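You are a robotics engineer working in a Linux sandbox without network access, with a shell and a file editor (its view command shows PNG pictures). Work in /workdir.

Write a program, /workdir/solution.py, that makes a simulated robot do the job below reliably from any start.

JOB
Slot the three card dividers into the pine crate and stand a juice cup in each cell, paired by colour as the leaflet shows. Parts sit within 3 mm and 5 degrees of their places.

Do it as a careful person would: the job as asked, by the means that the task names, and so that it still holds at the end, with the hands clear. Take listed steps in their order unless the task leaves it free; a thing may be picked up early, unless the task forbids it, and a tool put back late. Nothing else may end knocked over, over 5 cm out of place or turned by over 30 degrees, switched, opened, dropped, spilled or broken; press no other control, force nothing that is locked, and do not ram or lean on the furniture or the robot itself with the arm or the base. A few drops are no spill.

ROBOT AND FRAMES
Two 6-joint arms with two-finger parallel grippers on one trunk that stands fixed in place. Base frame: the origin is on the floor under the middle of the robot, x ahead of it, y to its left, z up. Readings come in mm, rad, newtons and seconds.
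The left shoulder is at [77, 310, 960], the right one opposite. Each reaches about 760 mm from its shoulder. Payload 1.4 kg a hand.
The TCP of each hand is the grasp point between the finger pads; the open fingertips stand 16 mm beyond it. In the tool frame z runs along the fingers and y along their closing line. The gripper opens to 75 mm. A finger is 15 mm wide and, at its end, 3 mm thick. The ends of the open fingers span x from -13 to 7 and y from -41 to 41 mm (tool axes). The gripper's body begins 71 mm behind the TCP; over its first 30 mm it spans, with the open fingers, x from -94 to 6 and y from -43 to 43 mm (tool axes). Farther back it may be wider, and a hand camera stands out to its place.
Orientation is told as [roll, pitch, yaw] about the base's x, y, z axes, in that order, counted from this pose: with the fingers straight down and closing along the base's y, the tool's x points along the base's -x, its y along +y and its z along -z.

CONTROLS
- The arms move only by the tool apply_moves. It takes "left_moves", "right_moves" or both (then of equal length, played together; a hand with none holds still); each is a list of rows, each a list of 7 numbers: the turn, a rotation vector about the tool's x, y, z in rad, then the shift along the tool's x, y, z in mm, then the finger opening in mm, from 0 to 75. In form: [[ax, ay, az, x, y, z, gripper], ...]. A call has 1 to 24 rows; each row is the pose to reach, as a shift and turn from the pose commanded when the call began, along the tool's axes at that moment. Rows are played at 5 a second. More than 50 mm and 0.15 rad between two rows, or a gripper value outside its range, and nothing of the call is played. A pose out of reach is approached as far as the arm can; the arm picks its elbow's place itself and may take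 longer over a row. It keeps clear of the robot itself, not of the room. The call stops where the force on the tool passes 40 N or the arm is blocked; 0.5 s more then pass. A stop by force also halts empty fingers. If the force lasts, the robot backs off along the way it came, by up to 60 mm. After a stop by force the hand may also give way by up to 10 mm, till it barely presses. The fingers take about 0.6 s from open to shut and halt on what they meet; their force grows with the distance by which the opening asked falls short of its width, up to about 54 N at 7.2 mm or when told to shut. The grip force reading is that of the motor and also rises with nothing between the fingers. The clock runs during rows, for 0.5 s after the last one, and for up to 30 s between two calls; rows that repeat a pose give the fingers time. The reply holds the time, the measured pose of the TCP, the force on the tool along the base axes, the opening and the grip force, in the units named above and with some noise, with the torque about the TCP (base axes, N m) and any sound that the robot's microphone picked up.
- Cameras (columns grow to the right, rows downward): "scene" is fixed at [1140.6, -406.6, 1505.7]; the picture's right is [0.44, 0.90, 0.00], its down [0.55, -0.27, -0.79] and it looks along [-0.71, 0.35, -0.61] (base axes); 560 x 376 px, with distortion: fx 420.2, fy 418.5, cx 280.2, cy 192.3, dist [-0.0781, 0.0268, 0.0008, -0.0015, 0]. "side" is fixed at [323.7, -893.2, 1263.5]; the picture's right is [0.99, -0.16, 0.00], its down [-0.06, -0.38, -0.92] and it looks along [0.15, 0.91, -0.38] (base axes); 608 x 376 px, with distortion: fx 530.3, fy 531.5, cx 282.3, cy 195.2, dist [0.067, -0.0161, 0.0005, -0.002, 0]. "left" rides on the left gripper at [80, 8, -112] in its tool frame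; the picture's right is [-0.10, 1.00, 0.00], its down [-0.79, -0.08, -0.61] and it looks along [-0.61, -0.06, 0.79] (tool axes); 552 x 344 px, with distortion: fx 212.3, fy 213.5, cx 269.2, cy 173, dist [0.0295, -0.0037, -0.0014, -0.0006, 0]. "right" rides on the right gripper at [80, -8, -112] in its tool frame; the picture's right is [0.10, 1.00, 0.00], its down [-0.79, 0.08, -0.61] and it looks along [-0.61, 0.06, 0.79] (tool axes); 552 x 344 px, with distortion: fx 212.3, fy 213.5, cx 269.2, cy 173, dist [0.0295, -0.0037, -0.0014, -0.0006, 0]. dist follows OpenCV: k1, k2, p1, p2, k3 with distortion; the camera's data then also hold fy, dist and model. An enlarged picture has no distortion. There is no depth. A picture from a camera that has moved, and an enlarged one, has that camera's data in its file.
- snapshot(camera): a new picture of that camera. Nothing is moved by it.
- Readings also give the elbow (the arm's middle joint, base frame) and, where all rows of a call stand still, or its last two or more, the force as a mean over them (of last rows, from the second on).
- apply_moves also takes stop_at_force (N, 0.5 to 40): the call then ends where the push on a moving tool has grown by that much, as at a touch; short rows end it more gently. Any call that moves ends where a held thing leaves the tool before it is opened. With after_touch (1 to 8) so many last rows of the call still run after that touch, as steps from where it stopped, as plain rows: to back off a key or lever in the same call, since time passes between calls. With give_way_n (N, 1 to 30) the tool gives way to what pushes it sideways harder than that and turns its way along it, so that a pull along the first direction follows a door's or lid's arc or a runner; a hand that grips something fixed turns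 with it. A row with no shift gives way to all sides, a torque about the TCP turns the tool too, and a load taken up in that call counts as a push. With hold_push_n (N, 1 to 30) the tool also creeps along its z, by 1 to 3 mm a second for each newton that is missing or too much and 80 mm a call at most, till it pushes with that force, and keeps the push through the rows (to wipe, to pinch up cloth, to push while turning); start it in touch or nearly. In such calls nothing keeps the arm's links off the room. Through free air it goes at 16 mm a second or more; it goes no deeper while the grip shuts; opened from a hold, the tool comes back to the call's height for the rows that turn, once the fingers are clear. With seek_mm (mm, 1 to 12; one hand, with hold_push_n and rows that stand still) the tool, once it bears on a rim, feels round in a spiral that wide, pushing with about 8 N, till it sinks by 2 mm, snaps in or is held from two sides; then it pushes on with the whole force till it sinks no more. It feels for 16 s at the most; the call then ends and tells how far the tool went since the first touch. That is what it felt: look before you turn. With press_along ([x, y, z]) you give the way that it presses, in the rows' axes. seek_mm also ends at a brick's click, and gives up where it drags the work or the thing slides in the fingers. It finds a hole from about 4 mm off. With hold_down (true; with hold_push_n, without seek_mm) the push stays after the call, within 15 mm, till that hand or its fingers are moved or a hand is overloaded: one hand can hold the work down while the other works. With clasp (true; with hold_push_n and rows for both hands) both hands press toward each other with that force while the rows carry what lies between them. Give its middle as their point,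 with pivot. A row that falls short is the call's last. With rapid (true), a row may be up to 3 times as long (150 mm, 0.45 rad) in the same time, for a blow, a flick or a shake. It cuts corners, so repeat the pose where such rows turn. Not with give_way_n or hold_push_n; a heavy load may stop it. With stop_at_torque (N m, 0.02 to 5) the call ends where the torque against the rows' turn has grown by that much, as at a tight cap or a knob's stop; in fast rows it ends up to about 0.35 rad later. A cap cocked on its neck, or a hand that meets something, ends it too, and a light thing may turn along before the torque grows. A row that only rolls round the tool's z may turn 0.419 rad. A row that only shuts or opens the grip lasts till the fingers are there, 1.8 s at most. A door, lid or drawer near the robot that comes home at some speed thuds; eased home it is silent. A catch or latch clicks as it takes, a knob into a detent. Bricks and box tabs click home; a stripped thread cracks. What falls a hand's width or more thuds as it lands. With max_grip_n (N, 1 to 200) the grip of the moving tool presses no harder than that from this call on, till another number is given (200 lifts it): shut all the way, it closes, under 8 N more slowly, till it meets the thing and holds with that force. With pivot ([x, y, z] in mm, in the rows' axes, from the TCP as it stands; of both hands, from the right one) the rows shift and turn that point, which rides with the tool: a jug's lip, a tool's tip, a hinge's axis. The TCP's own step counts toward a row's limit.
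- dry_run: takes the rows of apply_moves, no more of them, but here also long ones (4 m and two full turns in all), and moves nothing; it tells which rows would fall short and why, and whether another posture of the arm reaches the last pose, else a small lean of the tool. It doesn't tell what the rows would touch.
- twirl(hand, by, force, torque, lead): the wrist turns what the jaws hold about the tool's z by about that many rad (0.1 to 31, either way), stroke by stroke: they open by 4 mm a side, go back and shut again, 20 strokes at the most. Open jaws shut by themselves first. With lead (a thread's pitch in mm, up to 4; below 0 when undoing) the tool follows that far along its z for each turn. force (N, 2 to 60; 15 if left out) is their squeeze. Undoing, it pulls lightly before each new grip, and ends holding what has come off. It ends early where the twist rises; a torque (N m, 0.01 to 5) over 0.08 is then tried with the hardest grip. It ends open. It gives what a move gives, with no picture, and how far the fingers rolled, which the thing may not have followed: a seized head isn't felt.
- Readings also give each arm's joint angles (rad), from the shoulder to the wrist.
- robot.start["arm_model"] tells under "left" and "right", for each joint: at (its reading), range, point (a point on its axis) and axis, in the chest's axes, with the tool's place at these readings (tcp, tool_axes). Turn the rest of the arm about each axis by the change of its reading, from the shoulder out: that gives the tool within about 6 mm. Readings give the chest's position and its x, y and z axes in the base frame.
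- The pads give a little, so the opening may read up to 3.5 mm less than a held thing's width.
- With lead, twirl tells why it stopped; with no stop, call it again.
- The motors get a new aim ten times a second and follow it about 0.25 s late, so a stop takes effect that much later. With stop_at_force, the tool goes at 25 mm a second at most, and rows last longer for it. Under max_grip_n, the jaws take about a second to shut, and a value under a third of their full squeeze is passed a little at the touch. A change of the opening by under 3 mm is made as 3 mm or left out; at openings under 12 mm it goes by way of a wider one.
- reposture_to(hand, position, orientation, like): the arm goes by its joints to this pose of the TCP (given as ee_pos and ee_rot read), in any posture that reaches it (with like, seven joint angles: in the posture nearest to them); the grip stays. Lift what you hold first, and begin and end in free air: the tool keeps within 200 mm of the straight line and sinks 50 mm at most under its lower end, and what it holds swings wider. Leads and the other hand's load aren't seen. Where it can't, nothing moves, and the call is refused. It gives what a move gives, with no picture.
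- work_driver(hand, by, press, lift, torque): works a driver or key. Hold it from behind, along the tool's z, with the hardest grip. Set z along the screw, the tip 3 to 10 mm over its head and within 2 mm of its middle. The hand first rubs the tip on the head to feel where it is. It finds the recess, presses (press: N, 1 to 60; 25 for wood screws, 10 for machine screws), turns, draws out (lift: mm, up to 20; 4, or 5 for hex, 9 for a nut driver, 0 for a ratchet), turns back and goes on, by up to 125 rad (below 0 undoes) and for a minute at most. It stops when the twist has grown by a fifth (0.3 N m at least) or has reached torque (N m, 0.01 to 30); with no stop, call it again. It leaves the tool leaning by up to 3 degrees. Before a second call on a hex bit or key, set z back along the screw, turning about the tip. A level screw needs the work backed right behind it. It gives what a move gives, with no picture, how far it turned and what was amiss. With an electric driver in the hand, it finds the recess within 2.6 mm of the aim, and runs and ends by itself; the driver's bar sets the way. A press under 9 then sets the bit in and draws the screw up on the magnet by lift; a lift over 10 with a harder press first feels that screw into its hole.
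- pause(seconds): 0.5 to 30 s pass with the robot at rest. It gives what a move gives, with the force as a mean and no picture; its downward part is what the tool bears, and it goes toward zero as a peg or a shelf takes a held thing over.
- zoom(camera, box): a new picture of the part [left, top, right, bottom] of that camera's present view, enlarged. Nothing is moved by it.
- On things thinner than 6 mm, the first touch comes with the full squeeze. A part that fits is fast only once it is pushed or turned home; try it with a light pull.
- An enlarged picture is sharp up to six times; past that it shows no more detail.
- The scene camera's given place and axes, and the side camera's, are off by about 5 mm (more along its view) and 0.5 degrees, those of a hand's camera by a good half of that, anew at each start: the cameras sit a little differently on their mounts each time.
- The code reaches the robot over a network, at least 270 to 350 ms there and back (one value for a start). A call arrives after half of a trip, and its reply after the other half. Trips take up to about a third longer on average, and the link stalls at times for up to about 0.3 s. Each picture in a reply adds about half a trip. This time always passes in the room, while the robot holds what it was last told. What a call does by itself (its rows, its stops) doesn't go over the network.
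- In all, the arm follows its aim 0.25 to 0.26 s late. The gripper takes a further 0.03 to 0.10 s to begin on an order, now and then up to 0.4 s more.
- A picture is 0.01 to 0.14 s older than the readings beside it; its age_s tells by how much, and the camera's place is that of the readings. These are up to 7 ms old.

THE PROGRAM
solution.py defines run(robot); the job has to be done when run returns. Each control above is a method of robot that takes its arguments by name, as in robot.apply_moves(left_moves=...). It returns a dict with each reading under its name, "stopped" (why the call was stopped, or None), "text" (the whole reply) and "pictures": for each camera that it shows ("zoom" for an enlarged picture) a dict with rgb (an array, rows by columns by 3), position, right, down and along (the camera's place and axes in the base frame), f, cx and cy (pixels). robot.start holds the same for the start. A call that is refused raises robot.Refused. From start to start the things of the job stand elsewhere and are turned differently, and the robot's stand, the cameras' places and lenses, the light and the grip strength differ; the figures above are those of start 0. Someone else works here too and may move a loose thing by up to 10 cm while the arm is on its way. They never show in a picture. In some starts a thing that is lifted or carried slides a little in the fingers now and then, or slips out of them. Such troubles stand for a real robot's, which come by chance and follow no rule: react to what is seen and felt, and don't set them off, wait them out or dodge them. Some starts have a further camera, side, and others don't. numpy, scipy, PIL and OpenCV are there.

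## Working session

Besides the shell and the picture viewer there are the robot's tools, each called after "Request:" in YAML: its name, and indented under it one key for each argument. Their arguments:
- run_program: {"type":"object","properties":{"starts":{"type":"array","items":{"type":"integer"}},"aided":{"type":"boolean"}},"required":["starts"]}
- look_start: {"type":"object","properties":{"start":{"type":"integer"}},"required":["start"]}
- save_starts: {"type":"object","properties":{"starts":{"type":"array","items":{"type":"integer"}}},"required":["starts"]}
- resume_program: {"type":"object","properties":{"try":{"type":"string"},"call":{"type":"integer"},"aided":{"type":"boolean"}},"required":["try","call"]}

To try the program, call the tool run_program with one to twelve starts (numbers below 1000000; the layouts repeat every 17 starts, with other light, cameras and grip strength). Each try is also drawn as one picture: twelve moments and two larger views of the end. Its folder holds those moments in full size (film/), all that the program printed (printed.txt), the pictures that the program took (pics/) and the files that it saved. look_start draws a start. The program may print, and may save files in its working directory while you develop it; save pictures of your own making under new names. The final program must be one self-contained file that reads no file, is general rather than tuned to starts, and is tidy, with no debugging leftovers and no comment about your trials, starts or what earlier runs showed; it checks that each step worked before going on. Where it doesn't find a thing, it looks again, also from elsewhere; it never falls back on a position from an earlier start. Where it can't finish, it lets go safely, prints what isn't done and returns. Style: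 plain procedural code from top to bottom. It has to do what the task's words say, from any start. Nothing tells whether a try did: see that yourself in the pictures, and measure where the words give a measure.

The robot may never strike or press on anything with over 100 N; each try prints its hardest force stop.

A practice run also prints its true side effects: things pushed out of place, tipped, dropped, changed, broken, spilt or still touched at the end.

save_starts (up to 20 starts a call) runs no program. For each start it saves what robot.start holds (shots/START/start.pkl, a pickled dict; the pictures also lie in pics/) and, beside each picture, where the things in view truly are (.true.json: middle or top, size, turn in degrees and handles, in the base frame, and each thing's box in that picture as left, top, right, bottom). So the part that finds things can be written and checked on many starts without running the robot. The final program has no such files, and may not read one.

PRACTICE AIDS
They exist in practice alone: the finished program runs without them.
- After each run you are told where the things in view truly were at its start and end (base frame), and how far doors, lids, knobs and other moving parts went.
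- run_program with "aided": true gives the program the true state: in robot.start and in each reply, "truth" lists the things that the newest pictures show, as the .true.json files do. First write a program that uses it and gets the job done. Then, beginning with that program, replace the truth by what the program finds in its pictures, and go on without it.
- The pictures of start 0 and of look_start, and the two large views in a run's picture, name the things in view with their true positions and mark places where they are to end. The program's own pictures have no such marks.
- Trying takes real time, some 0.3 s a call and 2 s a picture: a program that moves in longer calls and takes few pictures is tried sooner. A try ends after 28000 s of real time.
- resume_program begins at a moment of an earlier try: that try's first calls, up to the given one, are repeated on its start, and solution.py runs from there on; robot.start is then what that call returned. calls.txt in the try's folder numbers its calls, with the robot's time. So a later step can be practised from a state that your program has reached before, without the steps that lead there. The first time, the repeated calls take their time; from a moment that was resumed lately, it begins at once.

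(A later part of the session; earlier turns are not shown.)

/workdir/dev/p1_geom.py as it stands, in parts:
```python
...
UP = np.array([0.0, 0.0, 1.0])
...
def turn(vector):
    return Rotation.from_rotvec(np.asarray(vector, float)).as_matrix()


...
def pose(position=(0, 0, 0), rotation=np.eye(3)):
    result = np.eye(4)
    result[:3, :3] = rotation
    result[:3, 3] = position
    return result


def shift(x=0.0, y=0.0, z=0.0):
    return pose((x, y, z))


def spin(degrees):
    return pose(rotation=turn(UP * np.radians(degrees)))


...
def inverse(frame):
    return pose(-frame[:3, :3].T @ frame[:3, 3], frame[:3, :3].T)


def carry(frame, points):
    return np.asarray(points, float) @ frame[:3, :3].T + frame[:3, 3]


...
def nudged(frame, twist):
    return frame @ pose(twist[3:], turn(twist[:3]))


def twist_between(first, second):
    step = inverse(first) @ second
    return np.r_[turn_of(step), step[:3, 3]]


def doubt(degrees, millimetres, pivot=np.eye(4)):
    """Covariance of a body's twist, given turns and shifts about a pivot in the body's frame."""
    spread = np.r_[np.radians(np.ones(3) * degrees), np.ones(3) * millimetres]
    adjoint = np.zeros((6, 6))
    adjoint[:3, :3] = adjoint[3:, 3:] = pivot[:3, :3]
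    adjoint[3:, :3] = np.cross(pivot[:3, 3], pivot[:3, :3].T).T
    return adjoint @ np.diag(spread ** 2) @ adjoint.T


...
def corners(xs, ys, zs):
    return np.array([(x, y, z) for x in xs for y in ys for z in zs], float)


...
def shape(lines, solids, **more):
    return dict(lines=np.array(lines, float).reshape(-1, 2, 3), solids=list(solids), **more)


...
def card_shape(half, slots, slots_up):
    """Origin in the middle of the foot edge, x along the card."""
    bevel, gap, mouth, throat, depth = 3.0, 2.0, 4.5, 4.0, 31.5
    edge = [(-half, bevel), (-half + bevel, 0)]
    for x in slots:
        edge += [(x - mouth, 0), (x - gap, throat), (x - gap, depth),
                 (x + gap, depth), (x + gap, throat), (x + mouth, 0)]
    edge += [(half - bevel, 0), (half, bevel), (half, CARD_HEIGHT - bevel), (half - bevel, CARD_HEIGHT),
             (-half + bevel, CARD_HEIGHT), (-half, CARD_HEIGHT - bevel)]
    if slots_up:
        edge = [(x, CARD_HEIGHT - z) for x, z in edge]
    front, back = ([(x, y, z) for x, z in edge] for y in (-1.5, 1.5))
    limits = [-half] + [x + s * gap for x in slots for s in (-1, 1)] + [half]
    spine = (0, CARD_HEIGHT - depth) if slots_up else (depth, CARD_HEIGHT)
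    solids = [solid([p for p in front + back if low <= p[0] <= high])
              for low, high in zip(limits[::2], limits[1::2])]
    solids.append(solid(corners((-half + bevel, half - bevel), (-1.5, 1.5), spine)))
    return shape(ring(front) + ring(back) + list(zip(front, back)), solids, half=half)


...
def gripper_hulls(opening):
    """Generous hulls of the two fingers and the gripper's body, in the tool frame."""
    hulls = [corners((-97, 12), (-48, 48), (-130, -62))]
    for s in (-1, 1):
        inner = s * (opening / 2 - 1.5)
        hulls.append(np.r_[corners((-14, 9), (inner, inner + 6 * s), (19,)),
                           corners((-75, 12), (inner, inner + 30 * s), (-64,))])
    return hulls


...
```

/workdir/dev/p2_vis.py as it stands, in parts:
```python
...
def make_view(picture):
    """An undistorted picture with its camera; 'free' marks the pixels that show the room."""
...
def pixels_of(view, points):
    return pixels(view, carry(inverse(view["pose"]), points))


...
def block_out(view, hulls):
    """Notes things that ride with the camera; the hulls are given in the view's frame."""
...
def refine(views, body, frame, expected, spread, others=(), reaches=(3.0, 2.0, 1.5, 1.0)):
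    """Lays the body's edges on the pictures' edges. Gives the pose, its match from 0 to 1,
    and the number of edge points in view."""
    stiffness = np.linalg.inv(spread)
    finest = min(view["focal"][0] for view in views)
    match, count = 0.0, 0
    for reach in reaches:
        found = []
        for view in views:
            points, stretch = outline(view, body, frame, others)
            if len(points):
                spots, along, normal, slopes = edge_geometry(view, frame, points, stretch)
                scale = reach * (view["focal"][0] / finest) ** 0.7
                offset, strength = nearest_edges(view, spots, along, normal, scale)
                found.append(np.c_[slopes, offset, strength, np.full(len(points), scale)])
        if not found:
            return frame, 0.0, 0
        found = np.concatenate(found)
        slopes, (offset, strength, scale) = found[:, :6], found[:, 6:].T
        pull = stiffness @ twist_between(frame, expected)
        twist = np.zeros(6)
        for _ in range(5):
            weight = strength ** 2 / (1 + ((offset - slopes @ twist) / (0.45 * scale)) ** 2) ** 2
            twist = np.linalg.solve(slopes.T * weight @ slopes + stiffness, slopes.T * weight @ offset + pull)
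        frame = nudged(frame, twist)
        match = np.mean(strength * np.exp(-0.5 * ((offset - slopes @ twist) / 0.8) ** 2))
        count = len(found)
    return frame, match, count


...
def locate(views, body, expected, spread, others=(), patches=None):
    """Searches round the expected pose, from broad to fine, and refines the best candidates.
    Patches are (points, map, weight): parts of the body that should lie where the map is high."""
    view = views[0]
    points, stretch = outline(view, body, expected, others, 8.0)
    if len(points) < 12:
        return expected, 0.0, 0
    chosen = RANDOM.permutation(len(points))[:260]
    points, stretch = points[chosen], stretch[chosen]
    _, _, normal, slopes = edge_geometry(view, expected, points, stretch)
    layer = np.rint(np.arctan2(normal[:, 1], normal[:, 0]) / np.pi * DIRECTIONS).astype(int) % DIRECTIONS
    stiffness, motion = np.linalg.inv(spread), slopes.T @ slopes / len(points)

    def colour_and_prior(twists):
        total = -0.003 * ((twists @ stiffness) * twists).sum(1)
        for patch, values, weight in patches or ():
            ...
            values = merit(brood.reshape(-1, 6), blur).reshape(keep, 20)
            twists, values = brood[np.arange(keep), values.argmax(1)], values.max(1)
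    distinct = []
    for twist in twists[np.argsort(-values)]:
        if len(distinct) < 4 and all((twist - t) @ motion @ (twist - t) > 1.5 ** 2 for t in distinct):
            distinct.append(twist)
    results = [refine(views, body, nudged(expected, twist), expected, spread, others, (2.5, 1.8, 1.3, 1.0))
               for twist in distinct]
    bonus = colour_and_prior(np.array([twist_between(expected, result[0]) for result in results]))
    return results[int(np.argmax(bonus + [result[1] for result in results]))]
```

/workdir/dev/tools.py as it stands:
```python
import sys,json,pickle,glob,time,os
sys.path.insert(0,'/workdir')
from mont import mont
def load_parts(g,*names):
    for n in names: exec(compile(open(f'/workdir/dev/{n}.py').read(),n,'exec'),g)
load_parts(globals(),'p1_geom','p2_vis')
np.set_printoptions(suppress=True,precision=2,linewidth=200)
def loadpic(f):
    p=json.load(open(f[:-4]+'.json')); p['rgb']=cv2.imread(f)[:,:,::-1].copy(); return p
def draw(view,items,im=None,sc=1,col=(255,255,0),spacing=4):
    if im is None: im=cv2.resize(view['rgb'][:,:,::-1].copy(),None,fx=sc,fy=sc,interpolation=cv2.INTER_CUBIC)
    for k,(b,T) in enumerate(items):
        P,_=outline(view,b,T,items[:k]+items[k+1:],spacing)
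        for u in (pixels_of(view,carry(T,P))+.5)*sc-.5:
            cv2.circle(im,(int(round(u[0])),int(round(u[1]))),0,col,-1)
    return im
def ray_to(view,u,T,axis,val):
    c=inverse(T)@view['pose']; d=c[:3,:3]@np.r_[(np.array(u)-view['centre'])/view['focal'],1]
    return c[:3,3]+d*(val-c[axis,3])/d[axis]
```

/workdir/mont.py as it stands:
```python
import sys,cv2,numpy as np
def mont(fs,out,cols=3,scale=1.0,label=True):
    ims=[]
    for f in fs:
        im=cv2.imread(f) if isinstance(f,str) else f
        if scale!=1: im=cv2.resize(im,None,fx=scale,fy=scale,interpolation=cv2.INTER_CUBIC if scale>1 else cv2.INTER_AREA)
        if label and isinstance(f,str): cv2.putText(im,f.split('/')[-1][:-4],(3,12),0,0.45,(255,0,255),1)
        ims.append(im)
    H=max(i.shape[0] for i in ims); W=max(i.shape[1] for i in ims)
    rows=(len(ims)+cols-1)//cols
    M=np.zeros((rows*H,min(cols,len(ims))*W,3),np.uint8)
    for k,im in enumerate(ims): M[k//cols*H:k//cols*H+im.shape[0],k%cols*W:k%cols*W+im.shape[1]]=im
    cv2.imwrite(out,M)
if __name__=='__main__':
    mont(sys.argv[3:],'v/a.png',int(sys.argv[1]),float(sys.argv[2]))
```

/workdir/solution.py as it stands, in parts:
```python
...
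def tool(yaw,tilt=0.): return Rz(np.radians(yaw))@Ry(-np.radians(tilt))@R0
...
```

View /workdir/v/a.png

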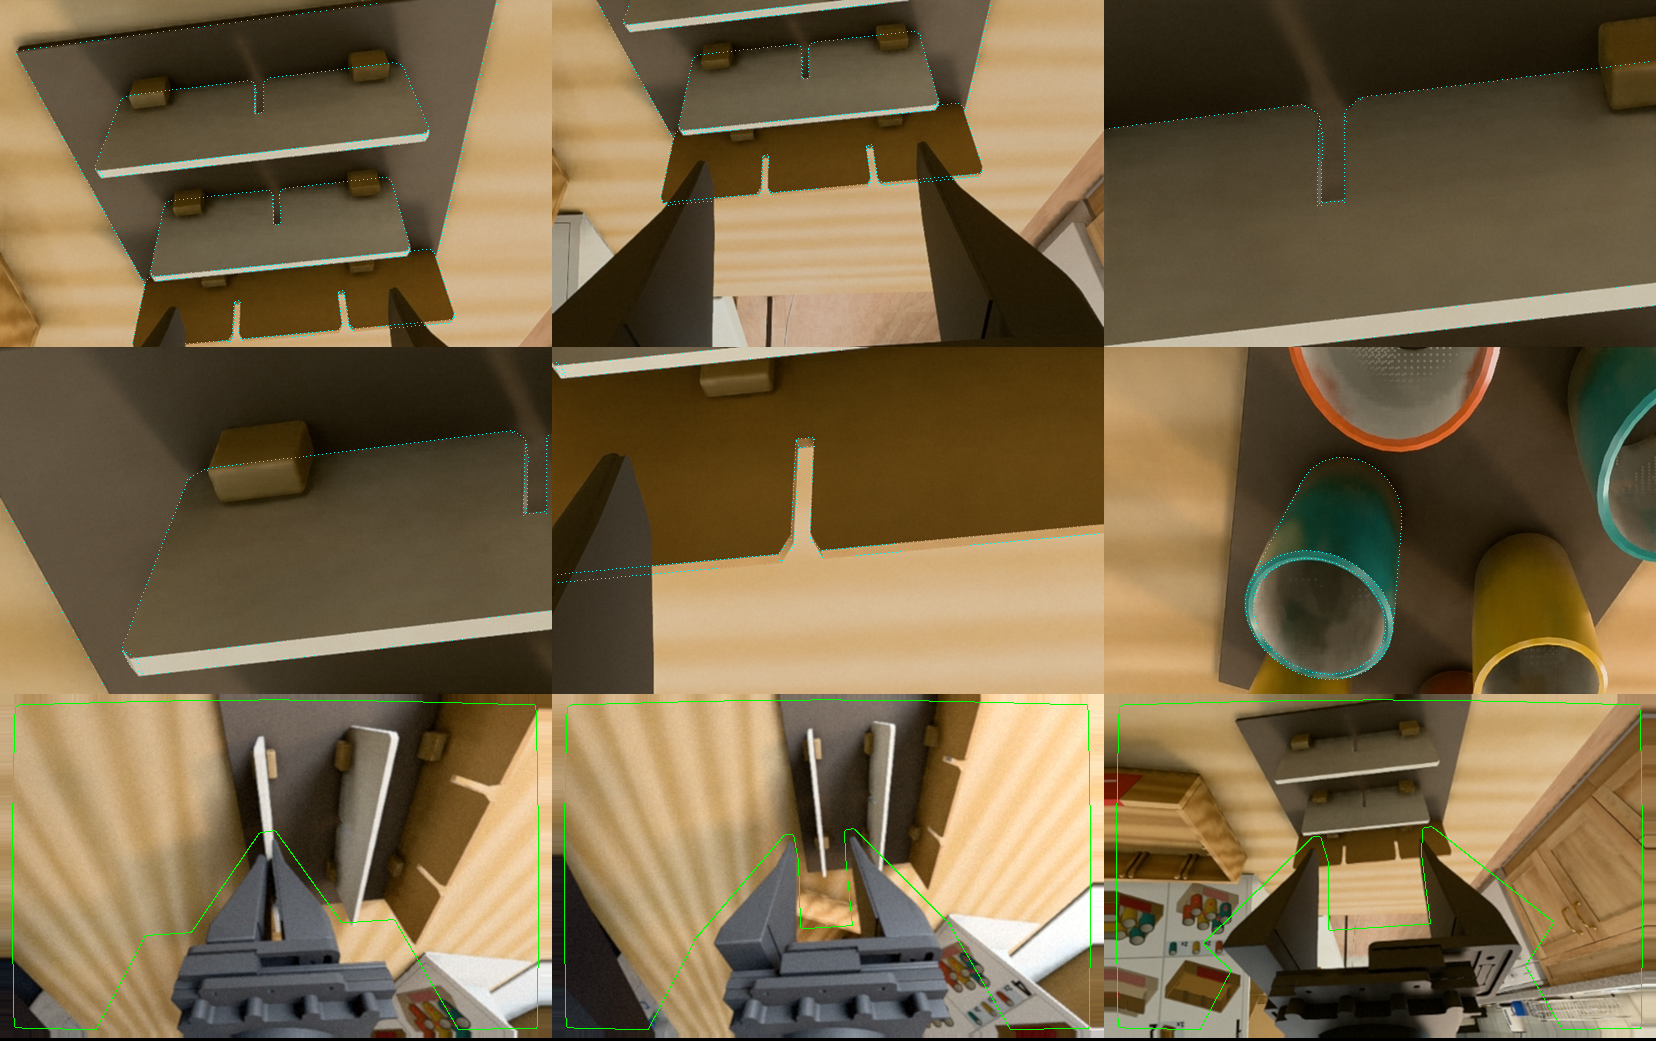

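```bash
cd /workdir; python3 - <<'E'
s=open('dev/p1_geom.py').read()
s=s.replace("3.0, 2.0, 4.5, 4.0, 31.5","2.5, 2.1, 4.6, 4.5, 31.0")
s=s.replace('''def doubt(degrees, millimetres, pivot=np.eye(4)):
    """Covariance of a body's twist, given turns and shifts about a pivot in the body's frame."""
    spread = np.r_[np.radians(np.ones(3) * degrees), np.ones(3) * millimetres]
    adjoint = np.zeros((6, 6))
    adjoint[:3, :3] = adjoint[3:, 3:] = pivot[:3, :3]
    adjoint[3:, :3] = np.cross(pivot[:3, 3], pivot[:3, :3].T).T
    return adjoint @ np.diag(spread ** 2) @ adjoint.T
''','''def about(pivot, covariance):
    """The covariance of a body's twist, given that of a frame (the pivot) fixed in the body."""
    adjoint = np.zeros((6, 6))
    adjoint[:3, :3] = adjoint[3:, 3:] = pivot[:3, :3]
    adjoint[3:, :3] = np.cross(pivot[:3, 3], pivot[:3, :3].T).T
    return adjoint @ covariance @ adjoint.T


def doubt(degrees, millimetres, pivot=np.eye(4)):
    return about(pivot, np.diag(np.r_[np.radians(np.ones(3) * degrees), np.ones(3) * millimetres] ** 2))


def tool_pose(position, yaw=0.0, tilt=0.0):
    """Fingers down, heading along yaw (away from the camera), their tips swung ahead by tilt."""
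    return pose(position) @ spin(yaw) @ pose(rotation=turn((0, np.radians(180 - tilt), 0)))


def uprighting(axis):
    """The least turn that brings this axis upright."""
    hinge = np.cross(axis, UP)
    return turn(hinge * np.arctan2(np.linalg.norm(hinge), axis[2]) / max(np.linalg.norm(hinge), 1e-9))
''')
s=s.replace('''    hulls = [corners((-97, 12), (-48, 48), (-130, -62))]
    for s in (-1, 1):
        inner = s * (opening / 2 - 1.5)
        hulls.append(np.r_[corners((-14, 9), (inner, inner + 6 * s), (19,)),
                           corners((-75, 12), (inner, inner + 30 * s), (-64,))])''','''    hulls = [corners((-97, 6), (-46, 46), (-130, -65))]
    for s in (-1, 1):
        inner = s * max(opening / 2 - 2, 0.3)
        hulls.append(np.r_[corners((-14, 8), (inner, inner + 7 * s), (17,)),
                           corners((-75, 6), (inner, inner + 29 * s), (-64,))])''')
open('dev/p1_geom.py','w').write(s)
s=open('dev/p2_vis.py').read()
s=s.replace('''Gives the pose, its match from 0 to 1,
    and the number of edge points in view."""''','''Gives the pose, its covariance,
    the match from 0 to 1 and the number of edge points in view."""''')
s=s.replace('''    match, count = 0.0, 0
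    for reach''','''    for reach''')
s=s.replace("            return frame, 0.0, 0\n","            return dict(pose=expected, spread=spread, match=0.0, count=0)\n")
s=s.replace('''        match = np.mean(strength * np.exp(-0.5 * ((offset - slopes @ twist) / 0.8) ** 2))
        count = len(found)
    return frame, match, count
''','''    match = np.mean(strength * np.exp(-0.5 * ((offset - slopes @ twist) / 0.8) ** 2))
    return dict(pose=frame, spread=np.linalg.inv(slopes.T * weight @ slopes + stiffness),
                match=match, count=len(found))
''')
s=s.replace("        return expected, 0.0, 0\n","        return dict(pose=expected, spread=spread, match=0.0, count=0)\n")
s=s.replace('''result[0]) for result in results]))
    return results[int(np.argmax(bonus + [result[1] for result in results]))]''','''fit["pose"]) for fit in results]))
    return results[int(np.argmax(bonus + [fit["match"] for fit in results]))]''')
open('dev/p2_vis.py','w').write(s)
E
cat > dev/p3_arm.py <<'E'


# ---------------------------------------------------------------- arms

FINGERS_DOWN = np.diag([-1.0, 1.0, -1.0])


def reading(reply, name):
    return pose(reply[name + "_ee_pos"], Rotation.from_euler("xyz", reply[name + "_ee_rot"]).as_matrix() @ FINGERS_DOWN)


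def make_arm(robot, name):
    """aim: the pose last commanded. read: the pose that the motors tell. error: from there to
    the true tool, as the pictures last showed it. load: shape and pose (tool frame) of what is held."""
    read = reading(robot.start, name)
    picture = robot.start["pictures"].get(name) or robot.snapshot(camera=name)["pictures"][name]
    camera = make_view(picture)
    return dict(robot=robot, name=name, side=1 if name == "left" else -1, aim=read, read=read,
                error=np.eye(4), jaws=75.0, opening=robot.start[name + "_opening"], force=np.zeros(3),
                load=None, camera=camera, mount=inverse(read) @ camera["pose"])


def tool_of(arm):
    return arm["read"] @ arm["error"]


def reach_left(arm, tool):
    """How far, in about mm, this pose lies within the arm's reach and its joints' ranges."""
    base = np.array([60.0, 300.0 * arm["side"], 960.0])
    wrist = carry(tool, (-44.0, 0.0, -166.3)) - base
    outward = np.r_[wrist[:2], 0] / np.hypot(*wrist[:2])
    sideways = np.cross(UP, outward)
    swing = tool[:3, 2] @ sideways
    link = (tool[:3, 2] - swing * sideways) / np.sqrt(max(1 - swing ** 2, 1e-6))
    joint = wrist - 74.0 * link
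    out, up = joint @ outward - 20.0, joint[2]
    span = np.hypot(out, up)
    forearm = np.arctan2(out, up) + np.arccos(np.clip((span ** 2 + 252.2 ** 2 - 264.0 ** 2) / (504.4 * span), -1, 1))
    pitch = np.arctan2(link @ outward, link[2]) % (2 * np.pi) - forearm - 0.24
    roll = np.arccos(np.clip(-tool[:3, 0] @ np.cross(link, sideways), -1, 1))
    return min(504.0 - span, out - 110.0, 300 * (1.46 - abs(pitch)), 300 * (1.94 - roll), 300 * (0.9 - abs(swing)))


def note(arm, reply):
    name = arm["name"]
    arm["read"] = reading(reply, name)
    arm["opening"] = reply[name + "_opening"]
    arm["force"] = np.array(reply.get(name + "_mean force", reply[name + "_wrist_force"]), float)


def play(arm, aims, rest=2, **options):
    """Runs through these commanded poses. Tells whether the arm got through unstopped."""
    aims = list(aims) + [aims[-1]] * rest
    for first in range(0, len(aims), 24):
        part = aims[first:first + 24]
        rows = [[*map(float, twist_between(arm["aim"], aim)), float(arm["jaws"])] for aim in part]
        reply = arm["robot"].apply_moves(**{arm["name"] + "_moves": rows}, **options)
        note(arm, reply)
        arm["aim"] = part[-1]
        lag = twist_between(arm["read"], arm["aim"])
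        if reply["stopped"] or np.linalg.norm(lag[3:]) > 30 or np.linalg.norm(lag[:3]) > 0.2:
            arm["aim"] = arm["read"]
            return False
    return True


def line_between(start, end, stride):
    twist = twist_between(start, end)
    count = max(1, int(np.ceil(max(np.linalg.norm(twist[3:]) / stride, np.linalg.norm(twist[:3]) / 0.12))))
    return [nudged(start, twist * (k + 1) / count) for k in range(count)]


def eased(start, end, stride):
    """A straight line with a slow beginning and a slow end."""
    twist = twist_between(start, end)
    count = int(np.ceil(1.5 * len(line_between(start, end, stride))))
    shares = (np.arange(count) + 1) / count
    return [nudged(start, twist * share * share * (3 - 2 * share)) for share in shares]


def travel(arm, *goals, stride=36.0, rest=2):
    """Takes the true tool through these poses along straight lines."""
    aims = [arm["aim"]]
    for goal in goals:
        aims += eased(aims[-1], goal @ inverse(arm["error"]), stride)
    return play(arm, aims[1:], rest)


def step_to(arm, goal, stride=6.0, rest=1):
    """A short move that allows for how far the arm now rests from its command."""
    now, aim = tool_of(arm), arm["aim"]
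    aim = pose(aim[:3, 3] + goal[:3, 3] - now[:3, 3], goal[:3, :3] @ now[:3, :3].T @ aim[:3, :3])
    return play(arm, line_between(arm["aim"], aim, stride), rest)


def set_jaws(arm, opening, **options):
    arm["jaws"] = opening
    play(arm, [arm["aim"]], rest=1, **options)


def zoom_box(arm, points, most):
    """The part of the hand camera's picture that holds these points."""
    camera = dict(arm["camera"], pose=tool_of(arm) @ arm["mount"])
    size = np.array(camera["rgb"].shape[1::-1], float)
    spots = np.clip(pixels_of(camera, points), 0, size)
    low, high = spots.min(0), spots.max(0)
    half = size * np.clip(np.max((high - low) / size) * 1.1, 1 / most, 0.8) / 2
    middle = np.clip((low + high) / 2, half, size - half)
    return [int(v) for v in np.r_[middle - half, middle + half]]


def take_view(arm, points=None, most=5.0):
    """A picture from the hand, enlarged round the points if there are any."""
    robot, name = arm["robot"], arm["name"]
    if points is None:
        view = make_view(robot.snapshot(camera=name)["pictures"][name])
    else:
        view = make_view(robot.zoom(camera=name, box=zoom_box(arm, points, most))["pictures"]["zoom"])
    arm["read"] = view["pose"] @ inverse(arm["mount"])
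    view["pose"] = tool_of(arm) @ arm["mount"]
    block_out(view, [carry(tool_of(arm), hull) for hull in gripper_hulls(arm["opening"])])
    return view
E
cat > dev/e4.py <<'E'

import pickle
def run(robot):
    L,R=make_arm(robot,'left'),make_arm(robot,'right')
    T=robot.start['truth']; out=dict(truth=T)
    def keep(k,v): out[k]={a:b for a,b in v.items() if a not in('log',)}
    for a in (L,R): travel(a,tool_pose(np.r_[a['read'][:2,3],1030]))
    travel(L,tool_pose((265,290,1055),0,22),rest=4); travel(R,tool_pose((265,-230,1055),0,22),rest=4)
    for a in (L,R): keep(a['name'],take_view(a))
    keep('Lz',take_view(L,corners((330,700),(60,620),(760,))))
    keep('Rz',take_view(R,corners((330,700),(-60,-520),(790,))))
    cups=sorted([t['centre'] for t in T if t['name']=='juice cup'])
    c=np.array(cups[0]); travel(R,tool_pose(c+[-10,0,95],0,15),rest=4)
    keep('c1',take_view(R)); keep('c1z',take_view(R,carry(shift(*c),corners((-40,40),(-40,40),(-50,50)))))
    print([ (a['name'],np.round(twist_between(a['aim'],a['read']),2).tolist()) for a in (L,R)])
    pickle.dump(out,open('views.pkl','wb'))
E
cat dev/p1_geom.py dev/p2_vis.py dev/p3_arm.py dev/e4.py > solution.py
```

```text
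(no output)
```

Request:
run_program:
  starts: [0,1,2,3,4,5,6,7]
  aided: true

```text
start 0: the program ran to its end; ended at 18 s after 11 calls; force stops 0; side effects: none; picture: runs/006_start0/film.png
truly, at the start (base frame, mm): pine cup crate middle [556.0, 158.0, 766.0], turned -100.0 degrees; long divider middle [521.0, 455.0, 777.0], turned -70.0 degrees; short divider middle [408.0, 414.0, 777.0], turned -70.0 degrees; short divider middle [464.0, 435.0, 777.0], turned -70.0 degrees; juice cup middle [543.0, -272.0, 790.0], turned -90.0 degrees; juice cup middle [458.0, -184.0, 790.0], turned -90.0 degrees; juice cup middle [629.0, -272.0, 790.0], turned -90.0 degrees; juice cup middle [544.0, -184.0, 790.0], turned -90.0 degrees; juice cup middle [457.0, -272.0, 790.0], turned -90.0 degrees; juice cup middle [630.0, -184.0, 790.0], turned -90.0 degrees; divider board middle [464.0, 435.0, 751.0], turned -70.0 degrees
truly, at the end (base frame, mm): pine cup crate middle [556.0, 158.0, 766.0], turned -100.0 degrees; long divider middle [521.0, 455.0, 777.0], turned -70.0 degrees; short divider middle [408.0, 414.0, 777.0], turned -70.0 degrees; short divider middle [464.0, 435.0, 777.0], turned -70.0 degrees; juice cup middle [543.0, -272.0, 790.0], turned -90.0 degrees; juice cup middle [458.0, -184.0, 790.0], turned -90.0 degrees; juice cup middle [629.0, -272.0, 790.0], turned -90.0 degrees; juice cup middle [544.0, -184.0, 790.0], turned -90.0 degrees; juice cup middle [457.0, -272.0, 790.0], turned -90.0 degrees; juice cup middle [630.0, -184.0, 790.0], turned -90.0 degrees; cup board middle [544.0, -228.0, 743.0], turned -90.0 degrees; divider board middle [464.0, 435.0, 751.0], turned -70.0 degrees
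[('left', [0.01, 0.01, 0.01, 1.24, -0.56, -0.78]), ('right', [0.01, 0.0, 0.01, 1.26, 0.6, -1.91])]

start 1: the program ran to its end; ended at 18 s after 11 calls; force stops 0; side effects: none; picture: runs/006_start1/film.png
truly, at the start (base frame, mm): pine cup crate middle [526.0, 204.0, 766.0], turned -62.0 degrees; long divider middle [473.0, 473.0, 777.0], turned -72.0 degrees; short divider middle [359.0, 436.0, 777.0], turned -72.0 degrees; short divider middle [416.0, 454.0, 777.0], turned -72.0 degrees; juice cup middle [577.0, -231.0, 790.0], turned -87.0 degrees; juice cup middle [487.0, -148.0, 790.0], turned -87.0 degrees; juice cup middle [663.0, -227.0, 790.0], turned -87.0 degrees; juice cup middle [573.0, -143.0, 790.0], turned -87.0 degrees; juice cup middle [491.0, -235.0, 790.0], turned -87.0 degrees; juice cup middle [659.0, -139.0, 790.0], turned -87.0 degrees; divider board middle [416.0, 454.0, 751.0], turned -72.0 degrees
truly, at the end (base frame, mm): pine cup crate middle [526.0, 204.0, 766.0], turned -62.0 degrees; long divider middle [473.0, 473.0, 777.0], turned -72.0 degrees; short divider middle [359.0, 436.0, 777.0], turned -72.0 degrees; short divider middle [416.0, 454.0, 777.0], turned -72.0 degrees; juice cup middle [577.0, -231.0, 790.0], turned -87.0 degrees; juice cup middle [487.0, -148.0, 790.0], turned -87.0 degrees; juice cup middle [663.0, -227.0, 790.0], turned -87.0 degrees; juice cup middle [573.0, -143.0, 790.0], turned -87.0 degrees; juice cup middle [491.0, -235.0, 790.0], turned -87.0 degrees; juice cup middle [659.0, -139.0, 790.0], turned -87.0 degrees; cup board middle [575.0, -187.0, 743.0], turned -87.0 degrees; divider board middle [416.0, 454.0, 751.0], turned -72.0 degrees
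[('left', [0.01, 0.01, 0.0, 1.93, 0.05, 0.04]), ('right', [0.0, -0.01, -0.0, -0.57, -1.1, -1.45])]

start 2: the program ran to its end; ended at 19 s after 11 calls; force stops 0; side effects: none; picture: runs/006_start2/film.png
truly, at the start (base frame, mm): pine cup crate middle [544.0, -25.0, 766.0], turned -106.0 degrees; long divider middle [638.0, 305.0, 777.0], turned -107.0 degrees; short divider middle [524.0, 340.0, 777.0], turned -107.0 degrees; short divider middle [581.0, 323.0, 777.0], turned -107.0 degrees; juice cup middle [460.0, -432.0, 790.0], turned -109.0 degrees; juice cup middle [407.0, -321.0, 790.0], turned -109.0 degrees; juice cup middle [542.0, -460.0, 790.0], turned -109.0 degrees; juice cup middle [489.0, -349.0, 790.0], turned -109.0 degrees; juice cup middle [379.0, -404.0, 790.0], turned -109.0 degrees; juice cup middle [570.0, -377.0, 790.0], turned -109.0 degrees; divider board middle [581.0, 323.0, 751.0], turned -107.0 degrees; cup board middle [474.0, -391.0, 743.0], turned -109.0 degrees
truly, at the end (base frame, mm): pine cup crate middle [544.0, -25.0, 766.0], turned -106.0 degrees; long divider middle [638.0, 305.0, 777.0], turned -107.0 degrees; short divider middle [524.0, 340.0, 777.0], turned -107.0 degrees; short divider middle [581.0, 323.0, 777.0], turned -107.0 degrees; juice cup middle [460.0, -432.0, 790.0], turned -109.0 degrees; juice cup middle [407.0, -321.0, 790.0], turned -109.0 degrees; juice cup middle [542.0, -460.0, 790.0], turned -109.0 degrees; juice cup middle [489.0, -349.0, 790.0], turned -109.0 degrees; juice cup middle [402.0, -384.0, 790.0], turned -107.0 degrees; juice cup middle [570.0, -377.0, 790.0], turned -109.0 degrees; cup board middle [474.0, -391.0, 743.0], turned -109.0 degrees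; divider board middle [581.0, 323.0, 751.0], turned -107.0 degrees
[('left', [0.01, 0.01, 0.0, 0.59, 0.33, -0.27]), ('right', [0.0, 0.01, 0.01, 2.95, 0.95, -0.78])]

start 3: the program ran to its end; ended at 19 s after 11 calls; force stops 0; side effects: none; picture: runs/006_start3/film.png
truly, at the start (base frame, mm): pine cup crate middle [512.0, 209.0, 766.0], turned -50.0 degrees; long divider middle [447.0, 532.0, 777.0], turned -68.0 degrees; short divider middle [336.0, 487.0, 777.0], turned -68.0 degrees; short divider middle [392.0, 510.0, 777.0], turned -68.0 degrees; juice cup middle [587.0, -208.0, 790.0], turned -82.0 degrees; juice cup middle [490.0, -132.0, 790.0], turned -82.0 degrees; juice cup middle [673.0, -196.0, 790.0], turned -82.0 degrees; juice cup middle [575.0, -121.0, 790.0], turned -82.0 degrees; juice cup middle [502.0, -219.0, 790.0], turned -82.0 degrees; juice cup middle [661.0, -109.0, 790.0], turned -82.0 degrees; divider board middle [392.0, 510.0, 751.0], turned -68.0 degrees
truly, at the end (base frame, mm): pine cup crate middle [512.0, 209.0, 766.0], turned -50.0 degrees; long divider middle [447.0, 532.0, 777.0], turned -68.0 degrees; short divider middle [336.0, 487.0, 777.0], turned -68.0 degrees; short divider middle [392.0, 510.0, 777.0], turned -68.0 degrees; juice cup middle [587.0, -208.0, 790.0], turned -82.0 degrees; juice cup middle [490.0, -132.0, 790.0], turned -82.0 degrees; juice cup middle [673.0, -196.0, 790.0], turned -82.0 degrees; juice cup middle [575.0, -121.0, 790.0], turned -82.0 degrees; juice cup middle [502.0, -219.0, 790.0], turned -82.0 degrees; juice cup middle [661.0, -109.0, 790.0], turned -82.0 degrees; cup board middle [581.0, -164.0, 743.0], turned -82.0 degrees; divider board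 middle [392.0, 510.0, 751.0], turned -68.0 degrees
[('left', [0.01, 0.01, 0.01, 2.74, -1.2, 0.64]), ('right', [0.0, -0.01, -0.01, -0.58, -0.92, -1.65])]

start 4: the program ran to its end; ended at 18 s after 11 calls; force stops 0; side effects: none; picture: runs/006_start4/film.png
truly, at the start (base frame, mm): pine cup crate middle [526.0, -94.0, 766.0], turned -93.0 degrees; long divider middle [653.0, 186.0, 777.0], turned -103.0 degrees; short divider middle [536.0, 213.0, 777.0], turned -103.0 degrees; short divider middle [594.0, 199.0, 777.0], turned -103.0 degrees; juice cup middle [416.0, -473.0, 790.0], turned -107.0 degrees; juice cup middle [360.0, -363.0, 790.0], turned -107.0 degrees; juice cup middle [498.0, -498.0, 790.0], turned -107.0 degrees; juice cup middle [442.0, -389.0, 790.0], turned -107.0 degrees; juice cup middle [334.0, -447.0, 790.0], turned -107.0 degrees; juice cup middle [525.0, -414.0, 790.0], turned -107.0 degrees; cup board middle [429.0, -431.0, 743.0], turned -107.0 degrees; divider board middle [594.0, 199.0, 751.0], turned -103.0 degrees
truly, at the end (base frame, mm): pine cup crate middle [526.0, -94.0, 766.0], turned -93.0 degrees; long divider middle [653.0, 186.0, 777.0], turned -103.0 degrees; short divider middle [536.0, 213.0, 777.0], turned -103.0 degrees; short divider middle [594.0, 199.0, 777.0], turned -103.0 degrees; juice cup middle [416.0, -473.0, 790.0], turned -107.0 degrees; juice cup middle [360.0, -363.0, 790.0], turned -107.0 degrees; juice cup middle [498.0, -498.0, 790.0], turned -107.0 degrees; juice cup middle [442.0, -389.0, 790.0], turned -107.0 degrees; juice cup middle [334.0, -447.0, 790.0], turned -107.0 degrees; juice cup middle [525.0, -414.0, 790.0], turned -107.0 degrees; cup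 board middle [429.0, -431.0, 743.0], turned -107.0 degrees; candle board middle [427.0, -520.0, 490.0], turned 167.0 degrees; vane wheel middle [457.0, -589.0, 506.0], turned 167.0 degrees
[('left', [0.01, 0.01, 0.01, 1.74, -0.85, -1.33]), ('right', [0.0, 0.01, 0.01, 3.77, 0.92, -2.23])]

start 5: the program ran to its end; ended at 18 s after 11 calls; force stops 0; side effects: none; picture: runs/006_start5/film.png
truly, at the start (base frame, mm): pine cup crate middle [591.0, -4.0, 766.0], turned -99.0 degrees; long divider middle [636.0, 316.0, 777.0], turned -106.0 degrees; short divider middle [520.0, 349.0, 777.0], turned -106.0 degrees; short divider middle [578.0, 333.0, 777.0], turned -106.0 degrees; juice cup middle [461.0, -391.0, 790.0], turned -105.0 degrees; juice cup middle [401.0, -283.0, 790.0], turned -105.0 degrees; juice cup middle [544.0, -414.0, 790.0], turned -105.0 degrees; juice cup middle [484.0, -306.0, 790.0], turned -105.0 degrees; juice cup middle [378.0, -368.0, 790.0], turned -105.0 degrees; juice cup middle [567.0, -329.0, 790.0], turned -105.0 degrees; divider board middle [578.0, 333.0, 751.0], turned -106.0 degrees; cup board middle [472.0, -349.0, 743.0], turned -105.0 degrees
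truly, at the end (base frame, mm): pine cup crate middle [591.0, -4.0, 766.0], turned -99.0 degrees; long divider middle [636.0, 316.0, 777.0], turned -106.0 degrees; short divider middle [520.0, 349.0, 777.0], turned -106.0 degrees; short divider middle [578.0, 333.0, 777.0], turned -106.0 degrees; juice cup middle [461.0, -391.0, 790.0], turned -105.0 degrees; juice cup middle [401.0, -283.0, 790.0], turned -105.0 degrees; juice cup middle [544.0, -414.0, 790.0], turned -105.0 degrees; juice cup middle [484.0, -306.0, 790.0], turned -105.0 degrees; juice cup middle [378.0, -368.0, 790.0], turned -105.0 degrees; juice cup middle [567.0, -329.0, 790.0], turned -105.0 degrees; cup board middle [472.0, -349.0, 743.0], turned -105.0 degrees
[('left', [0.0, 0.01, 0.01, 2.96, -0.36, -0.86]), ('right', [0.01, 0.01, 0.01, 2.26, 0.68, -0.54])]

start 6: the program ran to its end; ended at 17 s after 11 calls; force stops 0; side effects: none; picture: runs/006_start6/film.png
truly, at the start (base frame, mm): pine cup crate middle [577.0, -134.0, 766.0], turned -101.0 degrees; long divider middle [633.0, 231.0, 777.0], turned -93.0 degrees; short divider middle [513.0, 236.0, 777.0], turned -93.0 degrees; short divider middle [573.0, 233.0, 777.0], turned -93.0 degrees; juice cup middle [449.0, -458.0, 790.0], turned -106.0 degrees; juice cup middle [391.0, -349.0, 790.0], turned -106.0 degrees; juice cup middle [531.0, -482.0, 790.0], turned -106.0 degrees; juice cup middle [473.0, -373.0, 790.0], turned -106.0 degrees; juice cup middle [366.0, -434.0, 790.0], turned -106.0 degrees; juice cup middle [556.0, -397.0, 790.0], turned -106.0 degrees; cup board middle [461.0, -415.0, 743.0], turned -106.0 degrees
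truly, at the end (base frame, mm): pine cup crate middle [577.0, -134.0, 766.0], turned -101.0 degrees; long divider middle [633.0, 231.0, 777.0], turned -93.0 degrees; short divider middle [513.0, 236.0, 777.0], turned -93.0 degrees; short divider middle [573.0, 233.0, 777.0], turned -93.0 degrees; juice cup middle [449.0, -458.0, 790.0], turned -106.0 degrees; juice cup middle [391.0, -349.0, 790.0], turned -106.0 degrees; juice cup middle [531.0, -482.0, 790.0], turned -106.0 degrees; juice cup middle [473.0, -373.0, 790.0], turned -106.0 degrees; juice cup middle [366.0, -434.0, 790.0], turned -106.0 degrees; juice cup middle [556.0, -397.0, 790.0], turned -106.0 degrees; cup board middle [461.0, -415.0, 743.0], turned -106.0 degrees
[('left', [-0.02, 0.01, -0.01, 4.6, 0.66, -6.72]), ('right', [0.01, 0.01, 0.01, 3.91, 0.2, -0.46])]

start 7: the program ran to its end; ended at 18 s after 11 calls; force stops 0; side effects: none; picture: runs/006_start7/film.png
truly, at the start (base frame, mm): pine cup crate middle [536.0, -57.0, 766.0], turned -85.0 degrees; long divider middle [590.0, 317.0, 777.0], turned -93.0 degrees; short divider middle [470.0, 324.0, 777.0], turned -93.0 degrees; short divider middle [530.0, 320.0, 777.0], turned -93.0 degrees; juice cup middle [485.0, -378.0, 790.0], turned -109.0 degrees; juice cup middle [431.0, -267.0, 790.0], turned -109.0 degrees; juice cup middle [566.0, -406.0, 790.0], turned -109.0 degrees; juice cup middle [513.0, -295.0, 790.0], turned -109.0 degrees; juice cup middle [403.0, -351.0, 790.0], turned -109.0 degrees; juice cup middle [594.0, -322.0, 790.0], turned -109.0 degrees; divider board middle [530.0, 320.0, 751.0], turned -93.0 degrees; cup board middle [499.0, -337.0, 743.0], turned -109.0 degrees
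truly, at the end (base frame, mm): pine cup crate middle [536.0, -57.0, 766.0], turned -85.0 degrees; long divider middle [590.0, 317.0, 777.0], turned -93.0 degrees; short divider middle [470.0, 324.0, 777.0], turned -93.0 degrees; short divider middle [530.0, 320.0, 777.0], turned -93.0 degrees; juice cup middle [485.0, -378.0, 790.0], turned -109.0 degrees; juice cup middle [431.0, -267.0, 790.0], turned -109.0 degrees; juice cup middle [566.0, -406.0, 790.0], turned -109.0 degrees; juice cup middle [513.0, -295.0, 790.0], turned -109.0 degrees; juice cup middle [403.0, -351.0, 790.0], turned -109.0 degrees; juice cup middle [594.0, -322.0, 790.0], turned -109.0 degrees; cup board middle [499.0, -337.0, 743.0], turned -109.0 degrees; little candle middle [416.0, -389.0, 521.0], turned 179.0 degrees; little candle middle [415.0, -444.0, 521.0], turned 179.0 degrees; divider board middle [530.0, 320.0, 751.0], turned -93.0 degrees; candle board middle [526.0, -407.0, 490.0], turned 179.0 degrees; vane wheel middle [570.0, -468.0, 506.0], turned 179.0 degrees
[('left', [0.01, 0.01, 0.01, 2.7, 1.92, -0.8]), ('right', [0.01, 0.01, 0.01, 1.48, -1.16, -0.38])]
```

```bash
cd /workdir; python3 - <<'E'
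import sys; sys.path.insert(0,'dev')
from tools import *
out=[]
for s in (2,3,4,6):
    d=pickle.load(open(f'runs/006_start{s}/views.pkl','rb'))
    out+=[d[k]['rgb'][:,:,::-1].copy() for k in('left','right','c1')]
mont(out,'v/a.png',3,0.9)
E
```

```text
(no output)
```

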